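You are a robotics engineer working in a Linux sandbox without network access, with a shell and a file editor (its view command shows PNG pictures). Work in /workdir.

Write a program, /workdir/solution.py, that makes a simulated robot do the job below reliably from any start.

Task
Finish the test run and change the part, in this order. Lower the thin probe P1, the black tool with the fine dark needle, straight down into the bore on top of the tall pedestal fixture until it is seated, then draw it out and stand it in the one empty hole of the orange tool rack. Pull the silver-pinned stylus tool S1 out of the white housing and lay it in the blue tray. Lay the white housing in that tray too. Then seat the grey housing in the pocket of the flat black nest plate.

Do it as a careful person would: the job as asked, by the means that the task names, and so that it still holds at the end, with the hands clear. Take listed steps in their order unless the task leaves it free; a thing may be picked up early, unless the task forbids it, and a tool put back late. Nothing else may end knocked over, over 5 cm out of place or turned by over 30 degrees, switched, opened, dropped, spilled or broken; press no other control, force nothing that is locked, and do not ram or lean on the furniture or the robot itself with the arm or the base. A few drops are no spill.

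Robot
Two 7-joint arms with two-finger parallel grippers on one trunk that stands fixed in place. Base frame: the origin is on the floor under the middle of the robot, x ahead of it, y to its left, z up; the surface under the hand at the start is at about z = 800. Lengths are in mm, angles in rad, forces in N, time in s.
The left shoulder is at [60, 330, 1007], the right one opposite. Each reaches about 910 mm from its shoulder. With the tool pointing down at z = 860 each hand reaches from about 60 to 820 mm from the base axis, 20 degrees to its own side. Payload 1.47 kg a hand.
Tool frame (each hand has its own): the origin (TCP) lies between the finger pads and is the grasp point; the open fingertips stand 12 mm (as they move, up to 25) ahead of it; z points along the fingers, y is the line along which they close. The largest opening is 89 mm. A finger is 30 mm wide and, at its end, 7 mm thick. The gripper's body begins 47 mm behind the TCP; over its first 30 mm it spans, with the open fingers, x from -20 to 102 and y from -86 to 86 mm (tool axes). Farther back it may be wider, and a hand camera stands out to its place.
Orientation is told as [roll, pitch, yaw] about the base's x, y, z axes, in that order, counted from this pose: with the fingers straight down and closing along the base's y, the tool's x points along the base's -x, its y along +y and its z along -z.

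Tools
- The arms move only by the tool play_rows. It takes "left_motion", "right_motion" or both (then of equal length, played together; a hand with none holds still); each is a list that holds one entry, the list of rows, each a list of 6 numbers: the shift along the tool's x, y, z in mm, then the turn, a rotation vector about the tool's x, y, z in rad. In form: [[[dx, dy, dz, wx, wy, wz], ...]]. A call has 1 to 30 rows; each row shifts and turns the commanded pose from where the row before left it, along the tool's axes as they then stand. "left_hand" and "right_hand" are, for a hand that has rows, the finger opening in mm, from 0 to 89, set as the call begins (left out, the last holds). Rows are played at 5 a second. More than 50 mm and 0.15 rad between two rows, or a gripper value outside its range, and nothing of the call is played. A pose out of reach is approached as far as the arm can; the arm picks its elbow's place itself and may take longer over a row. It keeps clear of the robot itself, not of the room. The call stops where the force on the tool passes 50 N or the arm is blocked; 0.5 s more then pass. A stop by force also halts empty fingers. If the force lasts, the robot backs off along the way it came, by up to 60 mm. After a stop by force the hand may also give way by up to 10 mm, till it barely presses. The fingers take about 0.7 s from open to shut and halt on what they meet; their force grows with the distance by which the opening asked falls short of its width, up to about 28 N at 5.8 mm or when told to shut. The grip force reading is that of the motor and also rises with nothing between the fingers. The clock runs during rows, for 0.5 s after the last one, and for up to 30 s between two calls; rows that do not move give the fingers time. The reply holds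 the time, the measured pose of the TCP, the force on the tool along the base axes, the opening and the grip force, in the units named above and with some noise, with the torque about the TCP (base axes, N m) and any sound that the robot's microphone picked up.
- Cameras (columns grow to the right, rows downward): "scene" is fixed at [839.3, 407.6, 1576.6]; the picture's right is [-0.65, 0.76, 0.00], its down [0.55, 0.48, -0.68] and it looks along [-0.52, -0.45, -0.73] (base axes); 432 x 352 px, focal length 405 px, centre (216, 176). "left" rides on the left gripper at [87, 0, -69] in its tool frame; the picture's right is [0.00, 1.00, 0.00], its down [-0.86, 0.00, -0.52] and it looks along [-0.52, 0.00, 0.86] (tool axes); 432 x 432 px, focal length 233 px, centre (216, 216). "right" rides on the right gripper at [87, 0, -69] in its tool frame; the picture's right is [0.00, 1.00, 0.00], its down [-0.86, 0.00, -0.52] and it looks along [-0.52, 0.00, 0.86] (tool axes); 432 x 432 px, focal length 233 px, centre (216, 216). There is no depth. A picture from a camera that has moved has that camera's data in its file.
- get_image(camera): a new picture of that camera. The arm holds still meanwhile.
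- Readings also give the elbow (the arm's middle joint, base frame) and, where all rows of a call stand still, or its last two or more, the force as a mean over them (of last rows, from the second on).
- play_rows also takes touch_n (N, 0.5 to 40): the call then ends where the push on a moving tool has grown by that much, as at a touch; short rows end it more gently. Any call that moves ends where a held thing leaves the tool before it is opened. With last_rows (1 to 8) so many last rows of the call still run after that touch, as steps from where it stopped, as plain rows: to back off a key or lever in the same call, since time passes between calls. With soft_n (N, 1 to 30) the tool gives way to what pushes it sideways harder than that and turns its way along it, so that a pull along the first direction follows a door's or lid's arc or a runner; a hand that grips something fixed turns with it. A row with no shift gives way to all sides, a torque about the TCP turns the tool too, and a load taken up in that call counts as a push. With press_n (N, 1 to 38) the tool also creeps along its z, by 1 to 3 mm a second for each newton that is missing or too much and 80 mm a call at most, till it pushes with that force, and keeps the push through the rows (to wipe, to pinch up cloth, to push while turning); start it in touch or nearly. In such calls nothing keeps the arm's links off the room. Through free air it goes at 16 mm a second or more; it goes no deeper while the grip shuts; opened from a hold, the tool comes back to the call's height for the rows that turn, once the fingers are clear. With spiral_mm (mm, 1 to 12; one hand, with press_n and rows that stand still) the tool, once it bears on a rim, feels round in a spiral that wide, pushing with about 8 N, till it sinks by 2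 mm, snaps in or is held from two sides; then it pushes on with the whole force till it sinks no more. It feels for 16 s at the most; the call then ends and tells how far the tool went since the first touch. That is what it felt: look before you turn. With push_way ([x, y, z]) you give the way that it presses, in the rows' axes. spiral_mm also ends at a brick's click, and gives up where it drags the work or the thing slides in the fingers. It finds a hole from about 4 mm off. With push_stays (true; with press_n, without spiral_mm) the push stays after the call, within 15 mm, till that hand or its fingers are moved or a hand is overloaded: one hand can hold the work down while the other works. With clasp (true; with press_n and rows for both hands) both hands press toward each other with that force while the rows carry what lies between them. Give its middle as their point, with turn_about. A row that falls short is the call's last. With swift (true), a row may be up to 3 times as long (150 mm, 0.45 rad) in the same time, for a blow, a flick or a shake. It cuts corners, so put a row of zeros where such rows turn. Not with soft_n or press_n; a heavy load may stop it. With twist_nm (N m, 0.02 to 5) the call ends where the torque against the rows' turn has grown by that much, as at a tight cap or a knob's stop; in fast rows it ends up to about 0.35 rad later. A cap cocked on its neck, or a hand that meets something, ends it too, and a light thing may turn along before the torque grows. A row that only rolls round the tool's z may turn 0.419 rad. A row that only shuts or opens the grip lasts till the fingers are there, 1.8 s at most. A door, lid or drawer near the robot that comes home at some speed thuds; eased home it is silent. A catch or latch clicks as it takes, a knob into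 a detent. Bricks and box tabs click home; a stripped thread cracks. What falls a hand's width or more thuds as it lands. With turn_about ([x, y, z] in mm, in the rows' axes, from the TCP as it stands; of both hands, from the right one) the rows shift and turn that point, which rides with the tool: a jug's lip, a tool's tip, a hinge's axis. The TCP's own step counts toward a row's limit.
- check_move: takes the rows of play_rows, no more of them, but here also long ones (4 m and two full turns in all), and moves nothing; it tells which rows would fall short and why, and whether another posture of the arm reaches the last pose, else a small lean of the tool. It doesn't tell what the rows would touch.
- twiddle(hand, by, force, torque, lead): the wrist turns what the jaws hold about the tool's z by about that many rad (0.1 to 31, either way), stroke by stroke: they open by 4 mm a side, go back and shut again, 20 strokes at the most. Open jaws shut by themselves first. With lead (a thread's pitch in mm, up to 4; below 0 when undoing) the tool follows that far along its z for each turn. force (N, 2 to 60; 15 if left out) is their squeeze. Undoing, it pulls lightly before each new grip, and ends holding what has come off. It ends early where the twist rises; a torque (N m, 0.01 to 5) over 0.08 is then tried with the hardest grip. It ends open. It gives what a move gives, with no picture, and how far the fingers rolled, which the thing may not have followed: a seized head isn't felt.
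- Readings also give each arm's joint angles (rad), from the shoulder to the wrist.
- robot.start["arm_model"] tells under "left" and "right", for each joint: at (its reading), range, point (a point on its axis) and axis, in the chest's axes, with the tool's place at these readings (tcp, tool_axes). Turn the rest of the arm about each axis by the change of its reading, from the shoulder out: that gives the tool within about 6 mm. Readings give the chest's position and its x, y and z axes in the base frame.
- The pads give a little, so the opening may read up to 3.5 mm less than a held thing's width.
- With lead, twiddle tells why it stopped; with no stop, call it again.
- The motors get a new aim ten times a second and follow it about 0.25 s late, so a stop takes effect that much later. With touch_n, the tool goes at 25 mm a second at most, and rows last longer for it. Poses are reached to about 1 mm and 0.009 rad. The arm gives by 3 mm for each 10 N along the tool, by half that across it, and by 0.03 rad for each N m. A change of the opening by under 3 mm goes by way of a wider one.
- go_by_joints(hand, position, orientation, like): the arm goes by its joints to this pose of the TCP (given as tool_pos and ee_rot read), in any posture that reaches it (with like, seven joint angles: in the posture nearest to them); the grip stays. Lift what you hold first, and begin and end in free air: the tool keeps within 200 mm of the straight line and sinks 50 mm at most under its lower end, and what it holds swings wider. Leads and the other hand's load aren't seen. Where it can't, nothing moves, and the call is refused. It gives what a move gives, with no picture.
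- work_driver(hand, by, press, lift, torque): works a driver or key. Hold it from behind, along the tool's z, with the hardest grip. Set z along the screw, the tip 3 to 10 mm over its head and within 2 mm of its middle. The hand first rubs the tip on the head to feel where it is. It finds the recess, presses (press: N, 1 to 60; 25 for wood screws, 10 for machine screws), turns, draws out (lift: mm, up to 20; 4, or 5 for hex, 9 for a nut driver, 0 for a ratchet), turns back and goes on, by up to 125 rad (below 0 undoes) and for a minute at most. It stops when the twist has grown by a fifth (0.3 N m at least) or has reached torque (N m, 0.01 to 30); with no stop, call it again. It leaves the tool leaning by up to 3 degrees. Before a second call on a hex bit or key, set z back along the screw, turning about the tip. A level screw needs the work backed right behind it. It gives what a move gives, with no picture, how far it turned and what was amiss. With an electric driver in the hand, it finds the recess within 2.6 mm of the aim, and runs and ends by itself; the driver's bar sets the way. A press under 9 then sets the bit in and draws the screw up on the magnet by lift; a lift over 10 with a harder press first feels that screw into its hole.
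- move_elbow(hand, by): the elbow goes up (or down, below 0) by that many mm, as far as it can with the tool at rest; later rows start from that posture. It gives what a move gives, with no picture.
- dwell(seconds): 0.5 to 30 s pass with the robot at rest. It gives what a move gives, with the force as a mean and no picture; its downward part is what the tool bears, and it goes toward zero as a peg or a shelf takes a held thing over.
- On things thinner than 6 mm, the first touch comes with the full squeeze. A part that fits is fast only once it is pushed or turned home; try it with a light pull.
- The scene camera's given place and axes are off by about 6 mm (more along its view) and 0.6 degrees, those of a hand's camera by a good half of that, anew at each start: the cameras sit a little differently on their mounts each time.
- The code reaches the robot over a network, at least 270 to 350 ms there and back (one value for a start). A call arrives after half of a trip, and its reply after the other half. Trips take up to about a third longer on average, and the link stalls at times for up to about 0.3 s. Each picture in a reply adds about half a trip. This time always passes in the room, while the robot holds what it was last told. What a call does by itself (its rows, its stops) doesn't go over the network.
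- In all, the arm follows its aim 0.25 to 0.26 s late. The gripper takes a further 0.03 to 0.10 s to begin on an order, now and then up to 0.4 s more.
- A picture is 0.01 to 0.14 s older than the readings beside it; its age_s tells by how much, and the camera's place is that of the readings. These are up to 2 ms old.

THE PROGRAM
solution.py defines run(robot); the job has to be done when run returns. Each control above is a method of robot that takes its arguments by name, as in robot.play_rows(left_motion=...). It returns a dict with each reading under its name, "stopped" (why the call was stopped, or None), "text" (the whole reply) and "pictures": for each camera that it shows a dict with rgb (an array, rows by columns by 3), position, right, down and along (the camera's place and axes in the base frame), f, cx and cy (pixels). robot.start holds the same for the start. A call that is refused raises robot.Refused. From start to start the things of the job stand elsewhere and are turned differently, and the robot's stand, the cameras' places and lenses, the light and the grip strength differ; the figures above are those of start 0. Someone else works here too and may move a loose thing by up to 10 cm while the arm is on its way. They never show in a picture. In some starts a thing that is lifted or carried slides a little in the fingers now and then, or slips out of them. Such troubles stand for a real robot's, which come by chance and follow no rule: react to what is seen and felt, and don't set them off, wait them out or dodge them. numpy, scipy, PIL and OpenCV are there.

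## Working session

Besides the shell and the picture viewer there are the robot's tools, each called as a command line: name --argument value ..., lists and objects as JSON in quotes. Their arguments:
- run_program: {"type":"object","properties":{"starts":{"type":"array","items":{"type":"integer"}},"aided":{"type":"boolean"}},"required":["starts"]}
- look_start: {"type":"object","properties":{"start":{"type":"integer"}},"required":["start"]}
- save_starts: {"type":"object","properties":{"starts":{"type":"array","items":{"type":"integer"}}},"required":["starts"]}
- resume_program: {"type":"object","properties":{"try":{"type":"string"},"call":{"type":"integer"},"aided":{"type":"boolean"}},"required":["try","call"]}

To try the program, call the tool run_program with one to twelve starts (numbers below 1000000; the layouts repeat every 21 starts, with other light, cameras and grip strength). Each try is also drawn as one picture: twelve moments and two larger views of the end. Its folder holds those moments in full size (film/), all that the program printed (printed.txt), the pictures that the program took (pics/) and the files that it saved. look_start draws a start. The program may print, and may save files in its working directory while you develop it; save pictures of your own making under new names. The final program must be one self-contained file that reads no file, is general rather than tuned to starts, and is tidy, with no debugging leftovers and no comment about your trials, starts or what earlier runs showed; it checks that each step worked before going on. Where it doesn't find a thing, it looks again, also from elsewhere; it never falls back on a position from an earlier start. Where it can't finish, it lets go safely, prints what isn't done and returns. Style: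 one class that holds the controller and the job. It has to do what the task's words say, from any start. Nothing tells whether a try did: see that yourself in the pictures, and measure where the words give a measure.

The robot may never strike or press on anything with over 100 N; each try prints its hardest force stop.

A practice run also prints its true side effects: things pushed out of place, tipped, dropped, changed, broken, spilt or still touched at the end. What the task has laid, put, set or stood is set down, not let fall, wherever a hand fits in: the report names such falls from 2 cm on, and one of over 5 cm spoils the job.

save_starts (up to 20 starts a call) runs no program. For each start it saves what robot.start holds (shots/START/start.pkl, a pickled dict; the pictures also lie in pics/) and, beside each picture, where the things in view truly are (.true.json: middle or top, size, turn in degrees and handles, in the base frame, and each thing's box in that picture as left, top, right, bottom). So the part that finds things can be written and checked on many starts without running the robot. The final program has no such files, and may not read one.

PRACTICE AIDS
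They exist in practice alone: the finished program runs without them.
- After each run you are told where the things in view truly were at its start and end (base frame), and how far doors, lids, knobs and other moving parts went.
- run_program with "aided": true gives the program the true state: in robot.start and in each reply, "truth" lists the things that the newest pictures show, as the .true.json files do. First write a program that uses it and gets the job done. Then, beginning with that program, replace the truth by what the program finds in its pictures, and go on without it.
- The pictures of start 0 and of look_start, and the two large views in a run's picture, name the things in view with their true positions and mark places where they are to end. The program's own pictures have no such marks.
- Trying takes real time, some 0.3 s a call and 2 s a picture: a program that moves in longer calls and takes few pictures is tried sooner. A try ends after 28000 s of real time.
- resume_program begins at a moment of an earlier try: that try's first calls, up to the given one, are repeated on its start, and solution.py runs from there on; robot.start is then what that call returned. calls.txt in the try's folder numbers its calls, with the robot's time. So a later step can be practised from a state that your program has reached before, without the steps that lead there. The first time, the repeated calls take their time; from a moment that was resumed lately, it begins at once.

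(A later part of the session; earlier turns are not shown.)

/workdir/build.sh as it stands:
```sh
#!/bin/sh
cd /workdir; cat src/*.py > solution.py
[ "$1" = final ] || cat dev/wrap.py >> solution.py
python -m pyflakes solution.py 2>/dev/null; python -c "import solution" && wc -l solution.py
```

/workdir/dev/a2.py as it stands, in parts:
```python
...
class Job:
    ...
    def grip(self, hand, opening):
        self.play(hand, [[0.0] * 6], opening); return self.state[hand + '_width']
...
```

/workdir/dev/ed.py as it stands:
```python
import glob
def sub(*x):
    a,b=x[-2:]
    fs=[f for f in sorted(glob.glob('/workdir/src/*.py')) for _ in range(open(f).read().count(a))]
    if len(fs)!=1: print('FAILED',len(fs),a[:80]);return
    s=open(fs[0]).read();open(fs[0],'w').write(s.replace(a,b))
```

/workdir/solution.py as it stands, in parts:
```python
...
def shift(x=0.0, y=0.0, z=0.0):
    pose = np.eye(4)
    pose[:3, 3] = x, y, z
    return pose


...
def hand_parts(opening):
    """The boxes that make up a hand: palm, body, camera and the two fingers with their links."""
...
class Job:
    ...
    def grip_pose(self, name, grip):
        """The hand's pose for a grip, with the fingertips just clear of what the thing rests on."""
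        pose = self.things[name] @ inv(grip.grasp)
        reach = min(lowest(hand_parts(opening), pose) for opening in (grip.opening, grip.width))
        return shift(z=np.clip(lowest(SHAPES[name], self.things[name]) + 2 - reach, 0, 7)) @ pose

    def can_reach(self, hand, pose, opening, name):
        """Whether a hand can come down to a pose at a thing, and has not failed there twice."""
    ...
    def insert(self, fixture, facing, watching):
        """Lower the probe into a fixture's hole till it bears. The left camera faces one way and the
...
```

```bash
cd /workdir && cat src/50_handle.py src/60_job.py; cat dev/stress.py; cat dev/wrap.py
```

```text
    # ---- Taking and putting

    @staticmethod
    def neck_grips(hands, sides=(1, -1), leans=(0, 20, 35), rolls=(0, 18, -18)):
        """Grips on a lying tool's neck. Side 1 has the camera over the pin; the hand leans over the head."""
        return [Grip(hand, shift(-11.5 * side, 0, fingertip(NECK) - 8) @ turn("y", side * (90 - lean))
                     @ turn("z", roll + face) @ shift(z=-16.5), 26, 0, NECK)
                for roll, lean, hand, side, face in product(rolls, leans, hands, sides, (0, 180))]

    @staticmethod
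    def cone_grips(name, holds):
        """Light grips on the points of a tool's cones. A hold gives the angle between the fingers and
        the pin, and how far the points are from the pads' middle line and from their ends."""
        span = CONE_SPAN[name]
        return [Grip(hand, shift(side * x, 0, fingertip(span) - depth) @ turn("y", side * angle) @ turn("z", face),
                     span + 14, span - 2.6, span)
                for (angle, x, depth), side, hand, face in product(holds, (1, -1), HANDS, (0, 180))]

    @staticmethod
    def housing_grips(hands, leans, yaws=(90, -90)):
        """Grips on a housing's ends (yaw 90 or -90) or its sides, with the fingertips clear of the nest's rim."""
        grips = []
        for lean, hand, yaw in product(leans, hands, yaws):
            width = 62 if yaw % 180 else 40
            over = 4 + 15 * abs(np.sin(np.radians(lean)))
            grasp = shift(z=fingertip(width)) @ turn("y", -lean) @ shift(z=over) @ turn("x", 180) @ turn("z", yaw)
            grips.append(Grip(hand, grasp, width + 14, 0, width))
        return grips

    def any_grips(self, name):
        if name in HOUSINGS:
            return self.housing_grips(HANDS, (0, 15, -15, 28, -28), (90, -90, 0, 180))
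        return self.neck_grips(HANDS) + self.cone_grips(name, [(90, 0, 7), (55, -6, 7), (125, 6, 7), (155, -6, 7)])

    def grip_pose(self, name, grip):
        """The hand's pose for a grip, with the fingertips just clear of what the thing rests on."""
        pose = self.things[name] @ inv(grip.grasp)
        reach = min(lowest(hand_parts(opening), pose) for opening in (grip.opening, grip.width))
        return shift(z=np.clip(lowest(SHAPES[name], self.things[name]) + 2 - reach, 0, 7)) @ pose

    def can_reach(self, hand, pose, opening, name):
        """Whether a hand can come down to a pose at a thing, and has not failed there twice."""
        parts = hand_parts(opening)
        if pose[2, 2] > -0.55 or lowest(parts, pose) < TABLE + 1:
            return False
        if sum(apart(pose, failed) < 5 and askew(pose, failed) < 6 for failed in self.failed_poses) > 1:
            return False
        return (all(self.clearance(parts, shift(z=height) @ pose, [name]) > 1.5 for height in (0, 20, 45))
                and self.posture(hand, pose) is not None)

    def hover(self, hand, goal, name, opening=None):
        """Go over a goal and look at a thing there, from elsewhere if need be; False if it has moved."""
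        before, over = self.things[name], self.raised(hand, shift(z=60) @ goal @ shift(x=-30))
        over = over @ shift(y=(inv(over) @ goal)[1, 3])
        self.travel(hand, over, opening)
        seen = self.confirm(name, self.look(hand))
        if not seen:
            self.find(name)
        if apart(before, self.things[name]) > 7 or askew(before, self.things[name]) > 8:
            return False
        if not seen:
            self.travel(hand, over, opening)
        return True

    def close_on(self, name, pose, grip):
        """Shut the fingers on a thing at this pose; they centre it and turn it square."""
        hand = grip.hand
        self.fingers(hand, grip.squeeze)
        if not -1.7 < self.state[hand + "_width"] - grip.width < (6 if grip.width == NECK else 1.5):
            raise RuntimeError(f"the {name} is not in the {hand} hand")
        grasp = inv(self.tool(hand)) @ pose
        across = max(np.vstack([grasp[:3, :3].T, -grasp[:3, :3].T]), key=lambda axis: axis[1])
        grasp = shift(y=-grasp[1, 3]) @ about(grasp[:3, 3], spin(np.cross(across, (0, 1, 0)))) @ grasp
        self.things.pop(name, None)
        self.held[hand] = SimpleNamespace(name=name, grasp=grasp, squeeze=grip.squeeze, width=grip.width,
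                                          makeshift=False)

    def pick(self, name, grips):
        """Take a thing by the first of these grips that fits. Gives the hand, or None if no grip fits."""
        for _ in range(4):
            lift = 40 if standing(self.where(name)) else 12
            grip = next((grip for grip in grips
                         if self.can_reach(grip.hand, self.grip_pose(name, grip), grip.opening, name)), None)
            if grip is None:
                return None
            self.failed_poses.append(self.grip_pose(name, grip))
            if self.hover(grip.hand, self.grip_pose(name, grip), name, grip.opening):
                break
        else:
            raise RuntimeError(f"the {name} is not seen from over it")
        hand, goal = grip.hand, self.grip_pose(name, grip)
        try:
            self.line(hand, self.raised(hand, shift(z=60) @ goal, TABLE), 15)
            if not (self.line(hand, shift(z=26) @ goal, 5, touch_n=5) and self.sink(hand, goal, (4, 10, 10), step=2.5)):
                if apart(self.tool(hand), goal) > 4:
                    raise RuntimeError(f"the {hand} hand met something on its way to the {name}")
            self.settle(hand, goal)
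            self.close_on(name, self.things[name], grip)
        except RuntimeError:
            self.misses += 1
            self.fingers(hand, grip.opening)
            raise
        self.failed_poses, self.misses = [], 0
        self.move_by(hand, (0, 0, lift), 4)
        return hand

    def touch_pose(self, hand, point, lean=14, swing=0):
        """The pose in which the shut fingertips bear on a point with their edge."""
        azimuth = heading(point - self.shoulder[hand]) + swing
        return shift(*point) @ turn("z", azimuth) @ turn("y", 180 - lean) @ shift(-12, 0, -fingertip(0))

    def touch_down(self, hand, goal, name):
        self.travel(hand, self.raised(hand, shift(z=50) @ goal), 0)
        self.line(hand, self.raised(hand, shift(z=40) @ goal, TABLE), 12)
        if self.line(hand, shift(z=14) @ goal, 5, touch_n=4) and self.sink(hand, goal, (5, 4, 8, 7)):
            raise RuntimeError(f"the {name} is not felt")

    def slide(self, hand, way):
        self.move_by(hand, way, 1.2, press_n=3, push_way=(-self.tool(hand)[2, :3]).tolist())

    def drag_clear(self, name):
        """Drag a thing toward the open, or toward the middle of the tray, under the shut fingertips."""
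        def room(way):
            places = [shift(*way * share) @ pose for share in (0.15, 0.5, 1)]
            gaps = [min(self.clearance(SHAPES[name], place, [name]), 60) for place in places]
            return np.sqrt(gaps).sum() - apart(places[-1], spot) / 40

        pose, spot, self.misses = self.where(name), self.clear_spot(), 0
        top = np.append(pose[:2, 3], apply(pose, np.vstack(SHAPES[name]))[:, 2].max())
        way = max((apply(turn("z", angle), (35, 0, 0)) for angle in range(0, 360, 15)), key=room)
        if self.ground(name, top) == TRAY_FLOOR:
            along = np.clip(apply(inv(self.things["tray"]), top)[0], -30, 30)
            way = (apply(self.things["tray"], (along, 0, 0)) - top) * (0.7, 0.7, 0)
        for lean, swing, hand in product((4, 20, 36, 52), (0, 25, -25, 55, -55, 90, -90, 135, -135), HANDS):
            goal = self.touch_pose(hand, top, lean, swing)
            if self.can_reach(hand, goal, 0, name) and self.can_reach(hand, shift(*way) @ goal, 0, name):
                break
        else:
            self.find(name)
            raise RuntimeError(f"no hand gets at the {name}")
        self.failed_poses.append(goal)
        self.lost[name] = self.things.pop(name)
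        self.touch_down(hand, goal, name)
        self.slide(hand, way)
        self.move_by(hand, (0, 0, 10), 3)

    def fetch(self, name, grips):
        """Get a thing into a hand by one of these grips; if none fits or holds, move it into the open first."""
        for hand, load in self.held.items():
            if load.name == name:
                return hand
        if self.misses > 2:
            self.drag_clear(name)
        for _ in range(5):
            hand = self.pick(name, grips)
            if hand:
                return hand
            hand = self.pick(name, self.any_grips(name))
            if hand:
                self.held[hand].makeshift = True
                self.put_aside(hand)
            else:
                self.drag_clear(name)
        raise RuntimeError(f"no grip fits the {name}")

    def release(self, hand):
        load = self.held.pop(hand)
        self.things[load.name] = self.tool(hand) @ load.grasp
        self.fingers(hand, max(load.width + 6, 26))

    def put(self, hand, places, holder=None):
        """Set the held thing down at the first of these places in reach (in the holder's frame, if any)."""
        load = self.held[hand]
        for _ in range(3):
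            origin = self.where(holder) if holder else np.eye(4)
            goals = [place @ inv(load.grasp) for place in places]
            goal = next((goal for goal in goals if goal[2, 2] < -0.6
                         and self.clearance(self.hand_and_load(hand), origin @ goal, [holder, "stylus"]) > 2
                         and self.posture(hand, origin @ goal) is not None), None)
            if goal is None:
                raise RuntimeError(f"no place for the {load.name} is in reach")
            if not holder:
                self.travel(hand, shift(z=50) @ goal)
                break
            if self.hover(hand, origin @ goal, holder):
                goal = self.things[holder] @ goal
                break
        else:
            raise RuntimeError(f"the {holder} is not seen from over it")
        self.line(hand, self.raised(hand, shift(z=50) @ goal, TABLE), 15)
        if self.line(hand, shift(z=20) @ goal, 5, touch_n=4):
            self.sink(hand, goal, (8, 5, 3, 5, 8), step=1.2)
        self.release(hand)
        if load.name in PIN_TIP:
            pivot, pin = self.things[load.name][:3, 3], self.things[load.name][:3, 2]
            self.things[load.name] = (shift(*pivot[:2], TABLE + self.ground(load.name, pivot) + HEAD / 2)
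                                      @ turn("z", heading(pin)) @ turn("y", 90))
        else:
            self.things[load.name] = goal @ load.grasp
        self.move_by(hand, (0, 0, 25), 5)

    def put_aside(self, hand):
        spot = self.clear_spot()
        places = [spot @ turn("z", yaw) for yaw in (90, 45, 0, -45, -90, 135, -135, 180)]
        if self.held[hand].name in PIN_TIP:
            places = [place @ shift(-20, 0, HEAD / 2 + max(2, 55 * np.sin(np.radians(dip)) - 9))
                      @ turn("y", 90 + dip) @ turn("z", face)
                      for dip, place, face in product((0, 15, -20, 40), places[:6], (0, 180))]
        self.put(hand, places)

    # ---- The probe

    def hand_over(self):
        """Pass the probe from the right hand, which has its neck, to the left, which takes its head."""
        offer, grasp = turn("z", -70) @ turn("y", 125), self.held["right"].grasp
        giving = min((offer @ turn("z", face) @ inv(grasp) for face in (0, 180)), key=lambda pose: pose[2, 2])
        taking = offer @ turn("z", 180) @ inv(HEAD_GRIP.grasp)
        hands = np.vstack([apply(pose, fill(hand_parts(56), 20)) for pose in (giving, taking, taking @ shift(z=-80))])
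        spot = self.clear_spot(lambda spot: self.lift_needed(apply(spot, hands)))
        spot = shift(z=self.lift_needed(apply(spot, hands))) @ spot
        self.travel("right", spot @ giving)
        self.travel("left", spot @ taking @ shift(z=-80), HEAD_GRIP.opening, company=True)
        goal = shift(*(self.tool("right") @ grasp)[:3, 3]) @ taking
        self.held["right"].makeshift = True
        try:
            self.line("left", goal @ shift(z=-32), 15)
            self.settle("left", goal @ shift(z=-32), 1.5)
            if self.line("left", goal @ shift(z=-2), 3, touch_n=4):
                self.settle("left", goal, 1)
            self.close_on("probe", goal @ HEAD_GRIP.grasp, HEAD_GRIP)
            del self.held["right"]
        finally:
            empty = "right" if "left" in self.held else "left"
            self.fingers(empty, 56)
            self.line(empty, self.tool(empty) @ shift(z=-70), 12)

    def hold_probe(self):
        """Get the probe into the left hand, with its needle ahead of the fingers."""
        if not self.held and standing(self.where("probe")):
            self.pick("probe", [HEAD_GRIP._replace(grasp=HEAD_GRIP.grasp @ turn("z", face)) for face in (0, 180)])
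        if "left" not in self.held:
            self.fetch("probe", self.neck_grips(["right"], sides=[1], leans=[0]))
            self.hand_over()

    def sight_needle(self, fixture, mouth):
        """Measure the needle against a hole's mouth with both cameras. Gives the mouth's place."""
        views = [self.look("left"), self.look("right")]
        qualities, middles = zip(*[self.mouth(fixture, view, mouth, 6) for view in views])
        if min(qualities) < 0.5 or norm(middles[0] - middles[1]) > 4:
            raise RuntimeError(f"the {fixture}'s hole is not seen")
        views[1].pose = shift(*(middles[0] - middles[1])) @ views[1].pose
        load, tool = self.held["left"], self.tool("left")
        load.grasp = inv(tool) @ self.needle(views, tool @ load.grasp)
        return middles[0]

    def insert(self, fixture, facing, watching):
        """Lower the probe into a fixture's hole till it bears. The left camera faces one way and the
        right one watches from about a right angle to that. Gives the depth of the needle's tip."""
        def poised(height):
            upright = shift(*mouth) @ shift(z=height + PIN_TIP["probe"]) @ turn("z", facing + 90) @ turn("x", 180)
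            return upright @ inv(self.held["left"].grasp)

        self.hold_probe()
        mouth = self.hole(fixture)
        self.travel("left", poised(32))
        view = self.look("left")
        if not self.confirm(fixture, view) and self.mouth(fixture, view, mouth, 3)[0] < 0.7:
            self.find(fixture)
            mouth = self.hole(fixture)
            self.travel("left", poised(32))
        mouth = self.hole(fixture)
        swing = watching - heading(mouth - self.shoulder["right"])
        roll = np.copysign(90, watching - facing) - swing
        self.travel("right", self.aim("right", mouth + (0, 0, 20), 185, 48, swing, roll, 15), 0, company=True)
        mouth = self.sight_needle(fixture, mouth)
        for _ in range(3):
            self.line("left", poised(11), 2.5, touch_n=3)
            mouth = self.sight_needle(fixture, mouth)
            tip = apply(self.held["left"].grasp, (0, 0, PIN_TIP["probe"]))
            if self.sink("left", poised(0), (4, 4), tip) and self.settle("left", poised(2.5), 0.6, tip):
                self.sink("left", poised(0), (4, 4, 7, 7, 7, 7, 7), tip)
            depth = mouth[2] - apply(self.tool("left"), tip)[2]
            if depth > 5:
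                break
            self.move_by("left", (0, 0, 8), 2)
        return depth

    def draw_out(self, depth):
        self.move_by("left", (0, 0, max(depth, 0) + 18), 3)

    # ---- The steps of the job

    def learn_bench(self):
        views = self.survey()
        self.things = {}
        quality, pose = best((quality * self.mouth("pedestal", view, apply(pose, BORE), 8)[0], pose)
                             for quality, pose, view in self.candidates("pedestal", views))
        if quality > 0.4:
            self.things["pedestal"] = pose
        self.where("pedestal")
        for hand in reversed(HANDS):
            correction = self.calibrate(hand)
            for view in views:
                view.pose = view.pose @ correction if view.hand == hand else view.pose
        nested = []
        for quality, pose, view in self.candidates("white housing", views):
            pose = self.fit("white housing", view, shift(z=POCKET_FLOOR) @ pose)[1]
            nested.append((quality * self.fit("nest", view, shift(z=-POCKET_FLOOR) @ pose)[0], pose))
        quality, pose = best(nested)
        if quality < 0.4:
            raise RuntimeError("the white housing is not seen in the nest plate")
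        self.things.update({"white housing": pose, "nest": pose @ shift(z=-POCKET_FLOOR)})
        if not self.find_standing("stylus", "white housing"):
            raise RuntimeError("the stylus is not seen in the white housing")
        for name in ("rack", "tray", "key fixture", "grey housing", "probe"):
            for quality, pose, view in self.candidates(name, views)[:1]:
                if quality > SURE_MATCH:
                    self.note(name, pose, view)
            if name != "key fixture":
                self.where(name)

    def test_run(self):
        self.clicked = False
        depth = self.insert("pedestal", 15, 95)
        seated = 20 < depth < 39 and (self.clicked or depth > 31)
        if seated:
            self.read(self.robot.dwell(seconds=1))
        if seated and apart(self.held["left"].grasp, HEAD_GRIP.grasp) > 4:
            self.release("left")
            self.settle("left", self.things["probe"] @ inv(HEAD_GRIP.grasp))
            self.close_on("probe", self.things["probe"], HEAD_GRIP)
        with suppress(RuntimeError, InterruptedError):
            self.draw_out(depth)
        if not seated:
            raise RuntimeError("the probe did not go home in the bore")

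    def rack_probe(self):
        depth = self.insert("rack", 135, 45)
        if not 24 < depth < 40:
            self.draw_out(depth)
            raise RuntimeError("the probe did not go into the rack's hole")
        self.release("left")
        self.fingers("left", HEAD_GRIP.opening)
        self.move_by("left", (0, 0, 55), 8)
        if not any(self.stands_in("probe", "rack", self.look(hand)) for hand in HANDS):
            self.lost["probe"] = self.things.pop("probe")
            raise RuntimeError("the probe is not seen standing in the rack")

    def lies_within(self, name, holder, half_size):
        corners = apply(inv(self.where(holder)) @ self.where(name), np.vstack(SHAPES[name]))
        return (np.abs(corners[:, :2]) < half_size).all()

    def seen_in_tray(self, name):
        view = self.overlook(self.where(name)[:3, 3], 200)
        for thing in (name, "tray"):
            if not self.confirm(thing, view):
                self.find(thing)
        return self.lies_within(name, "tray", (82, 32))

    def lay_stylus(self):
        if not self.held and standing(self.where("stylus")):
            self.pick("stylus", self.cone_grips("stylus", [(50, -6, 11)]))
        hand = self.fetch("stylus", self.neck_grips(["right"]))
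        self.put(hand, [turn("z", end) @ shift(-64, 0, TRAY_FLOOR + HEAD / 2 + dip / 4) @ turn("y", 90 + dip)
                        @ turn("z", face) for dip in ([15] if self.held[hand].squeeze else [0])
                        for end, face in product((0, 180), repeat=2)], "tray")
        if not self.seen_in_tray("stylus"):
            raise RuntimeError("the stylus does not lie in the tray")

    def lay_white_housing(self):
        grips = self.housing_grips(["right"], (8, 16, 25))
        if not (self.held or self.pick("white housing", grips)) and self.seen_in_tray("white housing"):
            return
        hand = self.fetch("white housing", grips)
        free_end = -np.sign((inv(self.where("tray")) @ self.where("stylus"))[0, 3])
        self.put(hand, [shift(37 * free_end, 0, TRAY_FLOOR) @ turn("z", yaw) for yaw in (0, 180)], "tray")
        if not self.seen_in_tray("white housing"):
            raise RuntimeError("the white housing does not lie in the tray")

    def keep_stylus(self):
        if self.held or not self.seen_in_tray("stylus"):
            self.lay_stylus()

    def press_home(self):
        """Press the grey housing with the shut fingers' edge, and slide it till its height says it is down."""
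        def fingers_on(name):
            return self.touch_pose("right", np.append(self.things[name][:2, 3], level))

        def seated():
            return abs(lowest(hand_parts(0), self.tool("right")) - level) < 0.45

        level = TABLE + POCKET_FLOOR + HOUSING_DECK
        self.hover("right", fingers_on("nest"), "grey housing", 0)
        if not self.lies_within("grey housing", "nest", POCKET + 10):
            raise RuntimeError("the grey housing is not over the pocket")
        goal = fingers_on("grey housing")
        self.touch_down("right", goal, "grey housing")
        homeward = (self.things["nest"] - self.things["grey housing"])[:3, 3] * (1, 1, 0)
        sweeps = [length * self.things["nest"][:3, axis] for axis in (1, 0, 1, 0) for length in (5, -10, 5)]
        for way in [homeward] + sweeps:
            if not seated():
                self.slide("right", way)
        home = seated()
        self.move_by("right", (0, 0, 10), 3)
        self.line("right", self.raised("right", goal @ shift(x=-30)), 20)
        if not home:
            raise RuntimeError("the grey housing does not go down into the pocket")

    def seat_grey_housing(self):
        pockets = [shift(z=POCKET_FLOOR) @ turn("z", yaw) for yaw in (0, 180)]
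        grips = [grip for pocket, grip in product(pockets, self.housing_grips(["right"], (8, 16, 25)))
                 if self.stretch("right", self.where("nest") @ pocket @ inv(grip.grasp)) < 622]
        self.put(self.fetch("grey housing", grips), pockets, "nest")
        self.press_home()
        if not self.confirm("grey housing", self.look("right")):
            self.find("grey housing")
        if not self.lies_within("grey housing", "nest", POCKET + 8):
            raise RuntimeError("the grey housing is not in the pocket")

    def attempt(self, title, step):
        """Try a step again and again; every third time it begins afresh, with empty hands."""
        for count in range(ATTEMPTS):
            try:
                for hand, load in list(self.held.items()):
                    if load.makeshift or (count and count % 3 == 0):
                        self.put_aside(hand)
                for name in set(self.lost) - {*PIN_TIP, *HOUSINGS}:
                    self.find(name)
                step()
                return True
            except Exception as trouble:
                print(f"While {title}: {trouble}")
        return False

    def run(self):
        steps = [("finding the things on the bench", self.learn_bench),
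                 ("seating probe P1 in the pedestal's bore", self.test_run),
                 ("standing P1 in the rack", self.rack_probe),
                 ("laying stylus S1 in the tray", self.lay_stylus),
                 ("laying the white housing in the tray", self.lay_white_housing),
                 ("making sure that S1 still lies in the tray", self.keep_stylus),
                 ("seating the grey housing in the nest plate", self.seat_grey_housing)]
        while steps and self.attempt(*steps[0]):
            del steps[0]
        for hand in HANDS:
            with suppress(Exception):
                if hand in self.held:
                    self.put_aside(hand)
            with suppress(Exception):
                self.park(hand)
        print("Not done: " + "; ".join(title for title, _ in steps) if steps else "The job is done.")


def run(robot):
    Job(robot).run()

# ---------------- practice only: let go of loads on the way ----------------
_play, _glide = Job.play, Job.glide
_S = SimpleNamespace(on=False, rng=None, left={'probe': 3, 'stylus': 1, 'white housing': 1, 'grey housing': 1}, p={'probe': .5, 'stylus': .8, 'white housing': .6, 'grey housing': .6})
def glide(self, hand, goal):
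    if _S.rng is None: _S.rng = np.random.default_rng(int(self.robot.start['pictures']['left']['rgb'].sum()))
    n = self.held[hand].name if hand in self.held else None
    _S.on = bool(n and _S.left[n] and _S.rng.random() < _S.p[n] * (0.5 if n == 'probe' and hand == 'right' else 1))
    try: return _glide(self, hand, goal)
    finally: _S.on = False
def play(self, hand, rows, **o):
    if _S.on:
        _S.on = False; l = self.held[hand]; _S.left[l.name] -= 1
        k = int(_S.rng.integers(0, len(rows)))
        _play(self, hand, rows[:k])
        _log('FORCED DROP', l.name, _f(self.tool(hand) @ l.grasp))
        self.read(self.robot.play_rows(**{hand + '_motion': [rows[k:k + 2]], hand + '_hand': float(l.width + 14)}))
        self.fingers(hand, l.squeeze); self.fingers(hand, l.squeeze)
        rows = rows[k + 2:]
    return _play(self, hand, rows, **o)
Job.glide, Job.play = glide, play


# ---------------- development wrapper ----------------
import builtins, pickle, time, traceback
np.set_printoptions(suppress=True, precision=2, linewidth=200)
def print(*a):
    builtins.print(*a); builtins.print('##', *a, file=open('out.txt', 'a'))
def _f(v):
    if isinstance(v, np.ndarray) and v.shape == (4, 4):
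        return '<%.1f %.1f %.1f|x%.1f z%.0f t%.1f>' % (*v[:3, 3], heading(v[:3, 0]), heading(v[:3, 2]), np.degrees(np.arccos(np.clip(-v[2, 2], -1, 1))))
    if isinstance(v, np.ndarray): return str(v.round(1))
    if isinstance(v, SimpleNamespace): return 'view%d' % getattr(v, 'n', -1)
    if isinstance(v, (float, np.floating)): return '%.2f' % v
    if isinstance(v, (list, tuple)): return '[' + ' '.join(_f(x) for x in v[:5 if isinstance(v, tuple) else 2]) + ']'
    return str(v)[:60]
_seen = {}; _TRACK = {'thin probe tool': 'probe', 'stylus tool': 'stylus', 'reader housing': 'x'}
_depth = [0]; _views = []
def _log(*a): builtins.print(' ' * _depth[0], *a, file=open('out.txt', 'a'))
def _wrap(name, enter):
    f = getattr(Job, name)
    def g(self, *a, **k):
        head = '%s(%s)' % (name, ' '.join(_f(x) for x in a if not (isinstance(x, list) and x and isinstance(x[0], (Grip, np.ndarray)))))
        if enter: _log('%.0f' % self.state['time'], head)
        _depth[0] += 1
        try: r = f(self, *a, **k)
        except Exception as e:
            _depth[0] -= 1
            if not getattr(e, 'told', 0): _log('!', name, str(e)[:150], 'w', self.state['right_width'], self.state['left_width'])
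            e.told = 1
            raise
        _depth[0] -= 1
        extra = ''
        if name == 'insert': extra = 'click %s' % self.clicked
        if name == 'move_by':
            if 'press_n' not in k: return r
            extra = 'low %.2f' % lowest(hand_parts(0), self.tool(a[0]))
        if name == 'sink':
            pt = a[3] if len(a) > 3 else (0, 0, 0); head = 'sink'; extra = 'err %s F %s low %.2f' % (_f(apply(self.tool(a[0]), pt) - apply(a[1], pt)), self.state[a[0] + '_contact_force'], lowest(self.hand_and_load(a[0]), self.tool(a[0])))
        if name in ('line', 'settle'):
            head = name
            if r and (name == 'line' and apart(self.tool(a[0]), a[1]) < 5): return r
            extra = 'err %s %.1f F %s' % (_f((self.tool(a[0]) - a[1])[:3, 3]), askew(self.tool(a[0]), a[1]), self.state[a[0] + '_contact_force'])
        if name in ('glide', 'swing') and r: return r
        if name == 'close_on': h = a[2].hand; extra = 'w %s f %s G %s' % (self.state[h + '_width'], self.state[h + '_finger_force'], _f(self.held[h].grasp)); head = 'close_on(%s %s %s)' % (a[0], h, _f(self.tool(h)))
        if name == 'sight_needle': extra = 'G ' + _f(self.held['left'].grasp) + ' tip ' + _f(apply(self.tool('left') @ self.held['left'].grasp, (0, 0, 55)) - r)
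        if name in ('confirm', 'stands_in'): extra = _f(self._q) + ' ' + _f(self.things.get(a[0]))
        if not enter or r is not None: _log('%.0f' % self.state['time'], head if not enter else name, '->', _f(r), extra)
        return r
    setattr(Job, name, g)
for _n in 'drag_clear find pick put put_aside hand_over insert learn_bench test_run rack_probe lay_stylus lay_white_housing seat_grey_housing press_home survey'.split(): _wrap(_n, True)
for _n in 'confirm stands_in candidates close_on sight_needle calibrate line move_by sink settle glide swing'.split(): _wrap(_n, False)
_look, _fit = Job.look, Job.fit
def look(self, hand):
    box_ = {}; robot = self.robot
    self.robot = SimpleNamespace(get_image=lambda camera: box_.setdefault('r', robot.get_image(camera=camera)))
    try: v = _look(self, hand)
    finally: self.robot = robot
    v.n = len(_views); self._q = 0.0
    for t in box_['r'].get('truth') or []:
        c = np.array(t.get('centre', (0, 0, 0)), float)
        k = t['name'] + str(t.get('size'))[:0]
        if k in _TRACK and not any(norm(c - o) < 3 for o in _seen.setdefault(k, [])) and not self.held:
            _seen[k].append(c)
            if self.state['time'] > 100: _log('   TRUE', k, c, [b for a, b in t.items() if a not in ('box', 'size', 'handles', 'name', 'centre')])
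    _views.append(dict(hand=hand, rgb=box_['r']['pictures'][hand]['rgb'], pose=v.pose, tool=self.tool(hand), parts=self.hand_and_load(hand), things=dict(self.things), shapes=dict(self.shapes), holes=dict(self.holes),
                       held={h: dict(vars(l)) for h, l in self.held.items()}, time=self.state['time'], truth=box_['r'].get('truth')))
    return v
def fit(self, *a, **k):
    r = _fit(self, *a, **k); self._q = max(self._q, r[0]); return r
Job.look, Job.fit = look, fit
def run(robot):
    t = time.time(); c = time.process_time()
    try: Job(robot).run()
    except Exception: print(traceback.format_exc())
    finally: pickle.dump(_views, open('views.pkl', 'wb')); _log('real %.0f cpu %.0f views %d' % (time.time() - t, time.process_time() - c, len(_views)))
```

```bash
cd /workdir && python - <<'E'
import sys; sys.path.insert(0,'dev')
from ed import sub
sub('''    def can_reach(self, hand, pose, opening, name):
        """Whether a hand can come down to a pose at a thing, and has not failed there twice."""
        parts = hand_parts(opening)
''','''    def can_reach(self, hand, pose, name, *openings):
        """Whether a hand can come down to a pose at a thing, and has not failed there twice."""
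        parts = [part for opening in openings for part in hand_parts(opening)]
''')
sub('''            grip = next((grip for grip in grips
                         if self.can_reach(grip.hand, self.grip_pose(name, grip), grip.opening, name)), None)''',
'''            grip = next((grip for grip in grips if self.can_reach(
                grip.hand, self.grip_pose(name, grip), name, grip.opening, grip.width)), None)''')
sub("if self.can_reach(hand, goal, 0, name) and self.can_reach(hand, shift(*way) @ goal, 0, name):","if self.can_reach(hand, goal, name, 0) and self.can_reach(hand, shift(*way) @ goal, name, 0):")
E
./build.sh && cat dev/stress.py >> solution.py; grep -n "can_reach" src/*.py dev/*.py | head
```

```text
1301 solution.py
src/50_handle.py:42:    def can_reach(self, hand, pose, name, *openings):
src/50_handle.py:83:            grip = next((grip for grip in grips if self.can_reach(
src/50_handle.py:137:            if self.can_reach(hand, goal, name, 0) and self.can_reach(hand, shift(*way) @ goal, name, 0):
dev/t12.py:16:    ok=lambda gs:any(j.can_reach(g.hand,j.grip_pose('probe',g),g.opening,'probe') for g in gs)
dev/t12.py:21:        k='drag' if any(j.can_reach(h,j.touch_pose(h,top,l,s),0,'probe') for l,s,h in product((4,25,50),(0,45,-45,90,-90,135,-135,180),HANDS)) else 'none'
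```

run_program --starts '[23,3,8,12,17,20]' --aided true

```text
start 23: the program ran to its end; ended at 895 s after 513 calls; force stops 0; side effects: none; picture: runs/034_start23/film.png
truly, at the start (base frame, mm): thin probe tool middle [647.0, 67.0, 810.0], turned -164.0 degrees; pedestal fixture bore top [697.0, 141.0, 850.0], turned -90.0 degrees; left tool rack hole top [450.0, 304.0, 804.0], turned -90.0 degrees; stylus tool middle [739.0, -44.0, 843.0], turned -84.0 degrees; blue parts tray top [450.0, -130.0, 803.0], turned -90.0 degrees; reader housing middle [734.0, -28.0, 814.0], turned -90.0 degrees; reader housing middle [254.0, 164.0, 807.0], turned 134.0 degrees; nest plate pocket top [734.0, -28.0, 807.0], turned -90.0 degrees; stylus tool middle [450.0, 196.0, 838.0], turned -90.0 degrees; thick probe tool middle [450.0, 249.0, 837.0], turned -90.0 degrees; tool rack middle [450.0, 250.0, 820.0], turned -90.0 degrees; parts tray middle [450.0, -130.0, 807.0], turned -90.0 degrees; pedestal fixture middle [697.0, 141.0, 841.0], turned -90.0 degrees
truly, at the end (base frame, mm): thin probe tool middle [450.0, 304.0, 837.0], turned 135.0 degrees; pedestal fixture bore top [697.0, 142.0, 850.0], turned -90.0 degrees; left tool rack hole top [450.0, 304.0, 804.0], turned -90.0 degrees; stylus tool middle [446.0, -171.0, 814.0], turned 179.0 degrees; blue parts tray top [448.0, -130.0, 803.0], turned -91.0 degrees; reader housing middle [449.0, -92.0, 811.0], turned -92.0 degrees; reader housing middle [733.0, -28.0, 814.0], turned 89.0 degrees; nest plate pocket top [734.0, -28.0, 807.0], turned -90.0 degrees; memory card middle [318.0, -540.0, 820.0], turned -90.0 degrees; memory card middle [290.0, -540.0, 820.0], turned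 -90.0 degrees; memory card middle [262.0, -540.0, 820.0], turned -90.0 degrees; card stand middle [290.0, -540.0, 807.0], turned -90.0 degrees; thick probe tool middle [450.0, 249.0, 837.0], turned -90.0 degrees; tool rack middle [450.0, 250.0, 820.0], turned -90.0 degrees; first block dowel pin middle [340.0, -650.0, 825.0], slid to 0.0 (shut 0.0, open 12.0); stylus tool middle [450.0, 196.0, 838.0], turned -90.0 degrees
truly, parts that move: slotted core turns from 0 (shut) to 90 (open) degrees: 0 at the start, 0 to 0 on the way, 0 at the end; first block dowel pin slides from 0 (shut) to 12 (open) mm: 0 at the start, 0 to 0 on the way, 0 at the end
While seating probe P1 in the pedestal's bore: the probe slipped out of the fingers
While seating probe P1 in the pedestal's bore: the probe slipped out of the fingers
While laying stylus S1 in the tray: the stylus slipped out of the fingers
While laying the white housing in the tray: the white housing slipped out of the fingers
While seating the grey housing in the nest plate: the grey housing slipped out of the fingers
The job is done.

start 3: the program ran to its end; ended at 635 s after 368 calls; force stops 0; side effects: none; picture: runs/034_start3/film.png
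truly, at the start (base frame, mm): thin probe tool middle [647.0, 17.0, 810.0], turned -164.0 degrees; pedestal fixture bore top [697.0, 91.0, 850.0], turned -90.0 degrees; left tool rack hole top [450.0, 254.0, 804.0], turned -90.0 degrees; stylus tool middle [739.0, -94.0, 843.0], turned -84.0 degrees; blue parts tray top [450.0, -180.0, 803.0], turned -90.0 degrees; reader housing middle [734.0, -78.0, 814.0], turned -90.0 degrees; reader housing middle [352.0, -53.0, 807.0], turned -114.0 degrees; nest plate pocket top [734.0, -78.0, 807.0], turned -90.0 degrees; stylus tool middle [450.0, 146.0, 838.0], turned -90.0 degrees; thick probe tool middle [450.0, 199.0, 837.0], turned -90.0 degrees; parts tray middle [450.0, -180.0, 807.0], turned -90.0 degrees; tool rack middle [450.0, 200.0, 820.0], turned -90.0 degrees
truly, at the end (base frame, mm): thin probe tool middle [451.0, 253.0, 837.0], turned -45.0 degrees; pedestal fixture bore top [696.0, 92.0, 850.0], turned -90.0 degrees; left tool rack hole top [450.0, 254.0, 804.0], turned -90.0 degrees; stylus tool middle [450.0, -220.0, 814.0], turned -1.0 degrees; blue parts tray top [450.0, -180.0, 803.0], turned -90.0 degrees; reader housing middle [450.0, -142.0, 811.0], turned -90.0 degrees; reader housing middle [735.0, -79.0, 814.0], turned -90.0 degrees; nest plate pocket top [734.0, -78.0, 807.0], turned -90.0 degrees; memory card middle [318.0, -590.0, 820.0], turned -90.0 degrees; memory card middle [290.0, -590.0, 820.0], turned -90.0 degrees; memory card middle [262.0, -590.0, 820.0], turned -90.0 degrees; card stand middle [290.0, -590.0, 807.0], turned -90.0 degrees; thick probe tool middle [450.0, 199.0, 837.0], turned -90.0 degrees; tool rack middle [450.0, 200.0, 820.0], turned -90.0 degrees; first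 block dowel pin middle [340.0, -700.0, 825.0], slid to 0.0 (shut 0.0, open 12.0); stylus tool middle [450.0, 145.0, 838.0], turned -90.0 degrees
truly, parts that move: slotted core turns from 0 (shut) to 90 (open) degrees: 0 at the start, 0 to 0 on the way, 0 at the end; first block dowel pin slides from 0 (shut) to 12 (open) mm: 0 at the start, 0 to 0 on the way, 0 at the end
While seating probe P1 in the pedestal's bore: the probe slipped out of the fingers
While laying stylus S1 in the tray: the stylus slipped out of the fingers
While seating the grey housing in the nest plate: the grey housing slipped out of the fingers
The job is done.

start 8: the program ran to its end; ended at 1097 s after 624 calls; force stops 0; side effects: none; picture: runs/034_start8/film.png
truly, at the start (base frame, mm): thin probe tool middle [597.0, 67.0, 810.0], turned -164.0 degrees; pedestal fixture bore top [647.0, 141.0, 850.0], turned -90.0 degrees; left tool rack hole top [400.0, 304.0, 804.0], turned -90.0 degrees; stylus tool middle [689.0, -44.0, 843.0], turned -84.0 degrees; blue parts tray top [400.0, -130.0, 803.0], turned -90.0 degrees; reader housing middle [684.0, -28.0, 814.0], turned -90.0 degrees; reader housing middle [421.0, 61.0, 807.0], turned -154.0 degrees; nest plate pocket top [684.0, -28.0, 807.0], turned -90.0 degrees; stylus tool middle [400.0, 196.0, 838.0], turned -90.0 degrees; thick probe tool middle [400.0, 249.0, 837.0], turned -90.0 degrees; tool rack middle [400.0, 250.0, 820.0], turned -90.0 degrees; pedestal fixture middle [647.0, 141.0, 841.0], turned -90.0 degrees; parts tray middle [400.0, -130.0, 807.0], turned -90.0 degrees; key tool middle [700.0, 344.0, 850.0], turned -90.0 degrees; rotary fixture middle [700.0, 334.0, 820.0],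 turned -90.0 degrees; nest plate middle [684.0, -28.0, 805.0], turned -90.0 degrees
truly, at the end (base frame, mm): thin probe tool middle [401.0, 303.0, 837.0], turned 135.0 degrees; pedestal fixture bore top [645.0, 142.0, 850.0], turned -90.0 degrees; left tool rack hole top [400.0, 304.0, 804.0], turned -90.0 degrees; stylus tool middle [400.0, -174.0, 814.0], turned -179.0 degrees; blue parts tray top [400.0, -130.0, 803.0], turned -90.0 degrees; reader housing middle [401.0, -92.0, 811.0], turned -90.0 degrees; reader housing middle [682.0, -27.0, 814.0], turned -90.0 degrees; nest plate pocket top [683.0, -27.0, 807.0], turned -90.0 degrees; memory card middle [268.0, -540.0, 820.0], turned -90.0 degrees; thick probe tool middle [400.0, 249.0, 837.0], turned -90.0 degrees; memory card middle [240.0, -540.0, 820.0], turned -90.0 degrees; memory card middle [212.0, -540.0, 820.0], turned -90.0 degrees; card stand middle [240.0, -540.0, 807.0], turned -90.0 degrees; tool rack middle [400.0, 250.0, 820.0], turned -90.0 degrees; stylus tool middle [400.0, 196.0, 838.0], turned -90.0 degrees; first block dowel pin middle [290.0, -650.0, 825.0], slid to 0.0 (shut 0.0, open 12.0)
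truly, parts that move: slotted core turns from 0 (shut) to 90 (open) degrees: 0 at the start, 0 to 0 on the way, 0 at the end; scale power key slides from 0 (shut) to 1 (open) mm: -0 at the start, -0 to -0 on the way, -0 at the end; first block dowel pin slides from 0 (shut) to 12 (open) mm: 0 at the start, 0 to 0 on the way, 0 at the end
While seating probe P1 in the pedestal's bore: the probe slipped out of the fingers
While standing P1 in the rack: the probe slipped out of the fingers
While standing P1 in the rack: the probe slipped out of the fingers
While standing P1 in the rack: the probe slipped out of the fingers
While standing P1 in the rack: the probe slipped out of the fingers
While standing P1 in the rack: the probe slipped out of the fingers
While standing P1 in the rack: the probe is not in the right hand
While standing P1 in the rack: the probe slipped out of the fingers
While standing P1 in the rack: the probe slipped out of the fingers
While seating the grey housing in the nest plate: the grey housing slipped out of the fingers
The job is done.

start 12: the program ran to its end; ended at 499 s after 275 calls; force stops 0; side effects: none; picture: runs/034_start12/film.png
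truly, at the start (base frame, mm): thin probe tool middle [597.0, -33.0, 810.0], turned -164.0 degrees; pedestal fixture bore top [647.0, 41.0, 850.0], turned -90.0 degrees; left tool rack hole top [400.0, 204.0, 804.0], turned -90.0 degrees; stylus tool middle [689.0, -144.0, 843.0], turned -84.0 degrees; blue parts tray top [400.0, -230.0, 803.0], turned -90.0 degrees; reader housing middle [684.0, -128.0, 814.0], turned -90.0 degrees; reader housing middle [274.0, 26.0, 807.0], turned 15.0 degrees; nest plate pocket top [684.0, -128.0, 807.0], turned -90.0 degrees; thick probe tool middle [400.0, 149.0, 837.0], turned -90.0 degrees; parts tray middle [400.0, -230.0, 807.0], turned -90.0 degrees; stylus tool middle [400.0, 96.0, 838.0], turned -90.0 degrees; tool rack middle [400.0, 150.0, 820.0], turned -90.0 degrees; nest plate middle [684.0, -128.0, 805.0], turned -90.0 degrees; pedestal fixture middle [647.0, 41.0, 841.0], turned -90.0 degrees; key tool middle [700.0, 244.0, 850.0], turned -90.0 degrees
truly, at the end (base frame, mm): thin probe tool middle [400.0, 204.0, 837.0], turned -45.0 degrees; pedestal fixture bore top [647.0, 42.0, 850.0], turned -90.0 degrees; left tool rack hole top [400.0, 204.0, 804.0], turned -90.0 degrees; stylus tool middle [401.0, -186.0, 814.0], turned 0.0 degrees; blue parts tray top [400.0, -230.0, 803.0], turned -90.0 degrees; reader housing middle [400.0, -267.0, 811.0], turned -90.0 degrees; reader housing middle [684.0, -128.0, 814.0], turned 89.0 degrees; nest plate pocket top [684.0, -128.0, 807.0], turned -90.0 degrees; memory card middle [268.0, -640.0, 820.0], turned -90.0 degrees; parts tray middle [400.0, -230.0, 807.0], turned -90.0 degrees; memory card middle [240.0, -640.0, 820.0], turned -90.0 degrees; memory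 card middle [212.0, -640.0, 820.0], turned -90.0 degrees; card stand middle [240.0, -640.0, 807.0], turned -90.0 degrees; thick probe tool middle [400.0, 149.0, 837.0], turned -90.0 degrees; tool rack middle [400.0, 150.0, 820.0], turned -90.0 degrees; stylus tool middle [400.0, 96.0, 838.0], turned -90.0 degrees
truly, parts that move: slotted core turns from 0 (shut) to 90 (open) degrees: 0 at the start, 0 to 0 on the way, 0 at the end
The job is done.

start 17: the program ran to its end; ended at 563 s after 323 calls; force stops 0; side effects: none; picture: runs/034_start17/film.png
truly, at the start (base frame, mm): thin probe tool middle [597.0, 17.0, 810.0], turned -164.0 degrees; pedestal fixture bore top [647.0, 91.0, 850.0], turned -90.0 degrees; left tool rack hole top [400.0, 254.0, 804.0], turned -90.0 degrees; stylus tool middle [689.0, -94.0, 843.0], turned -84.0 degrees; blue parts tray top [400.0, -180.0, 803.0], turned -90.0 degrees; reader housing middle [684.0, -78.0, 814.0], turned -90.0 degrees; reader housing middle [207.0, 109.0, 807.0], turned -129.0 degrees; nest plate pocket top [684.0, -78.0, 807.0], turned -90.0 degrees; stylus tool middle [400.0, 146.0, 838.0], turned -90.0 degrees; thick probe tool middle [400.0, 199.0, 837.0], turned -90.0 degrees; tool rack middle [400.0, 200.0, 820.0], turned -90.0 degrees; parts tray middle [400.0, -180.0, 807.0], turned -90.0 degrees; pedestal fixture middle [647.0, 91.0, 841.0], turned -90.0 degrees; key tool middle [700.0, 294.0, 850.0], turned -90.0 degrees; nest plate middle [684.0, -78.0, 805.0], turned -90.0 degrees
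truly, at the end (base frame, mm): thin probe tool middle [402.0, 254.0, 837.0], turned -45.0 degrees; pedestal fixture bore top [646.0, 92.0, 850.0], turned -90.0 degrees; left tool rack hole top [401.0, 254.0, 804.0], turned -90.0 degrees; stylus tool middle [399.0, -224.0, 814.0], turned 179.0 degrees; blue parts tray top [400.0, -180.0, 803.0], turned -90.0 degrees; reader housing middle [400.0, -143.0, 811.0], turned -90.0 degrees; reader housing middle [684.0, -78.0, 814.0], turned -91.0 degrees; nest plate pocket top [684.0, -78.0, 807.0], turned -90.0 degrees; memory card middle [268.0, -590.0, 820.0], turned -90.0 degrees; memory card middle [240.0, -590.0, 820.0], turned -90.0 degrees; thick probe tool middle [400.0, 199.0, 837.0], turned -90.0 degrees; memory card middle [212.0, -590.0, 820.0], turned -90.0 degrees; card stand middle [240.0, -590.0, 807.0], turned -90.0 degrees; tool rack middle [400.0, 200.0, 820.0], turned -90.0 degrees; stylus tool middle [400.0, 146.0, 838.0], turned -90.0 degrees; first block dowel pin middle [290.0, -700.0, 825.0], slid to 0.0 (shut 0.0, open 12.0)
truly, parts that move: slotted core turns from 0 (shut) to 90 (open) degrees: 0 at the start, 0 to 0 on the way, 0 at the end; first block dowel pin slides from 0 (shut) to 12 (open) mm: 0 at the start, 0 to 0 on the way, 0 at the end
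While laying the white housing in the tray: the white housing slipped out of the fingers
While laying the white housing in the tray: the white housing slipped out of the fingers
The job is done.

start 20: the program ran to its end; ended at 787 s after 456 calls; force stops 0; side effects: none; picture: runs/034_start20/film.png
truly, at the start (base frame, mm): thin probe tool middle [597.0, -33.0, 810.0], turned -164.0 degrees; pedestal fixture bore top [647.0, 41.0, 850.0], turned -90.0 degrees; left tool rack hole top [400.0, 204.0, 804.0], turned -90.0 degrees; stylus tool middle [689.0, -144.0, 843.0], turned -84.0 degrees; blue parts tray top [400.0, -230.0, 803.0], turned -90.0 degrees; reader housing middle [684.0, -128.0, 814.0], turned -90.0 degrees; reader housing middle [428.0, -90.0, 807.0], turned -161.0 degrees; nest plate pocket top [684.0, -128.0, 807.0], turned -90.0 degrees; thick probe tool middle [400.0, 149.0, 837.0], turned -90.0 degrees; stylus tool middle [400.0, 96.0, 838.0], turned -90.0 degrees; tool rack middle [400.0, 150.0, 820.0], turned -90.0 degrees; parts tray middle [400.0, -230.0, 807.0], turned -90.0 degrees; pedestal fixture middle [647.0, 41.0, 841.0], turned -90.0 degrees; key tool middle [700.0, 244.0, 850.0], turned -90.0 degrees
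truly, at the end (base frame, mm): thin probe tool middle [401.0, 204.0, 837.0], turned -45.0 degrees; pedestal fixture bore top [647.0, 41.0, 850.0], turned -90.0 degrees; left tool rack hole top [400.0, 204.0, 804.0], turned -90.0 degrees; stylus tool middle [400.0, -270.0, 814.0], turned 1.0 degrees; blue parts tray top [400.0, -230.0, 803.0], turned -90.0 degrees; reader housing middle [400.0, -186.0, 811.0], turned -72.0 degrees; reader housing middle [685.0, -127.0, 814.0], turned -90.0 degrees; nest plate pocket top [684.0, -128.0, 807.0], turned -90.0 degrees; memory card middle [268.0, -640.0, 820.0], turned -90.0 degrees; parts tray middle [400.0, -230.0, 807.0], turned -90.0 degrees; memory card middle [240.0, -640.0, 820.0], turned -90.0 degrees; memory card middle [212.0, -640.0, 820.0], turned -90.0 degrees; card stand middle [240.0, -640.0, 807.0], turned -90.0 degrees; thick probe tool middle [400.0, 149.0, 837.0], turned -90.0 degrees; hex peg middle [410.0, 715.0, 834.0], turned -90.0 degrees; check weight middle [260.0, 710.0, 835.0], turned -90.0 degrees
truly, parts that move: slotted core turns from 0 (shut) to 90 (open) degrees: 0 at the start, 0 to 0 on the way, 0 at the end; scale power key slides from 0 (shut) to 1 (open) mm: -0 at the start, -0 to -0 on the way, -0 at the end
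While standing P1 in the rack: the probe slipped out of the fingers
While standing P1 in the rack: the probe slipped out of the fingers
While laying stylus S1 in the tray: the stylus slipped out of the fingers
While laying the white housing in the tray: the white housing slipped out of the fingers
While seating the grey housing in the nest plate: the grey housing slipped out of the fingers
The job is done.
```

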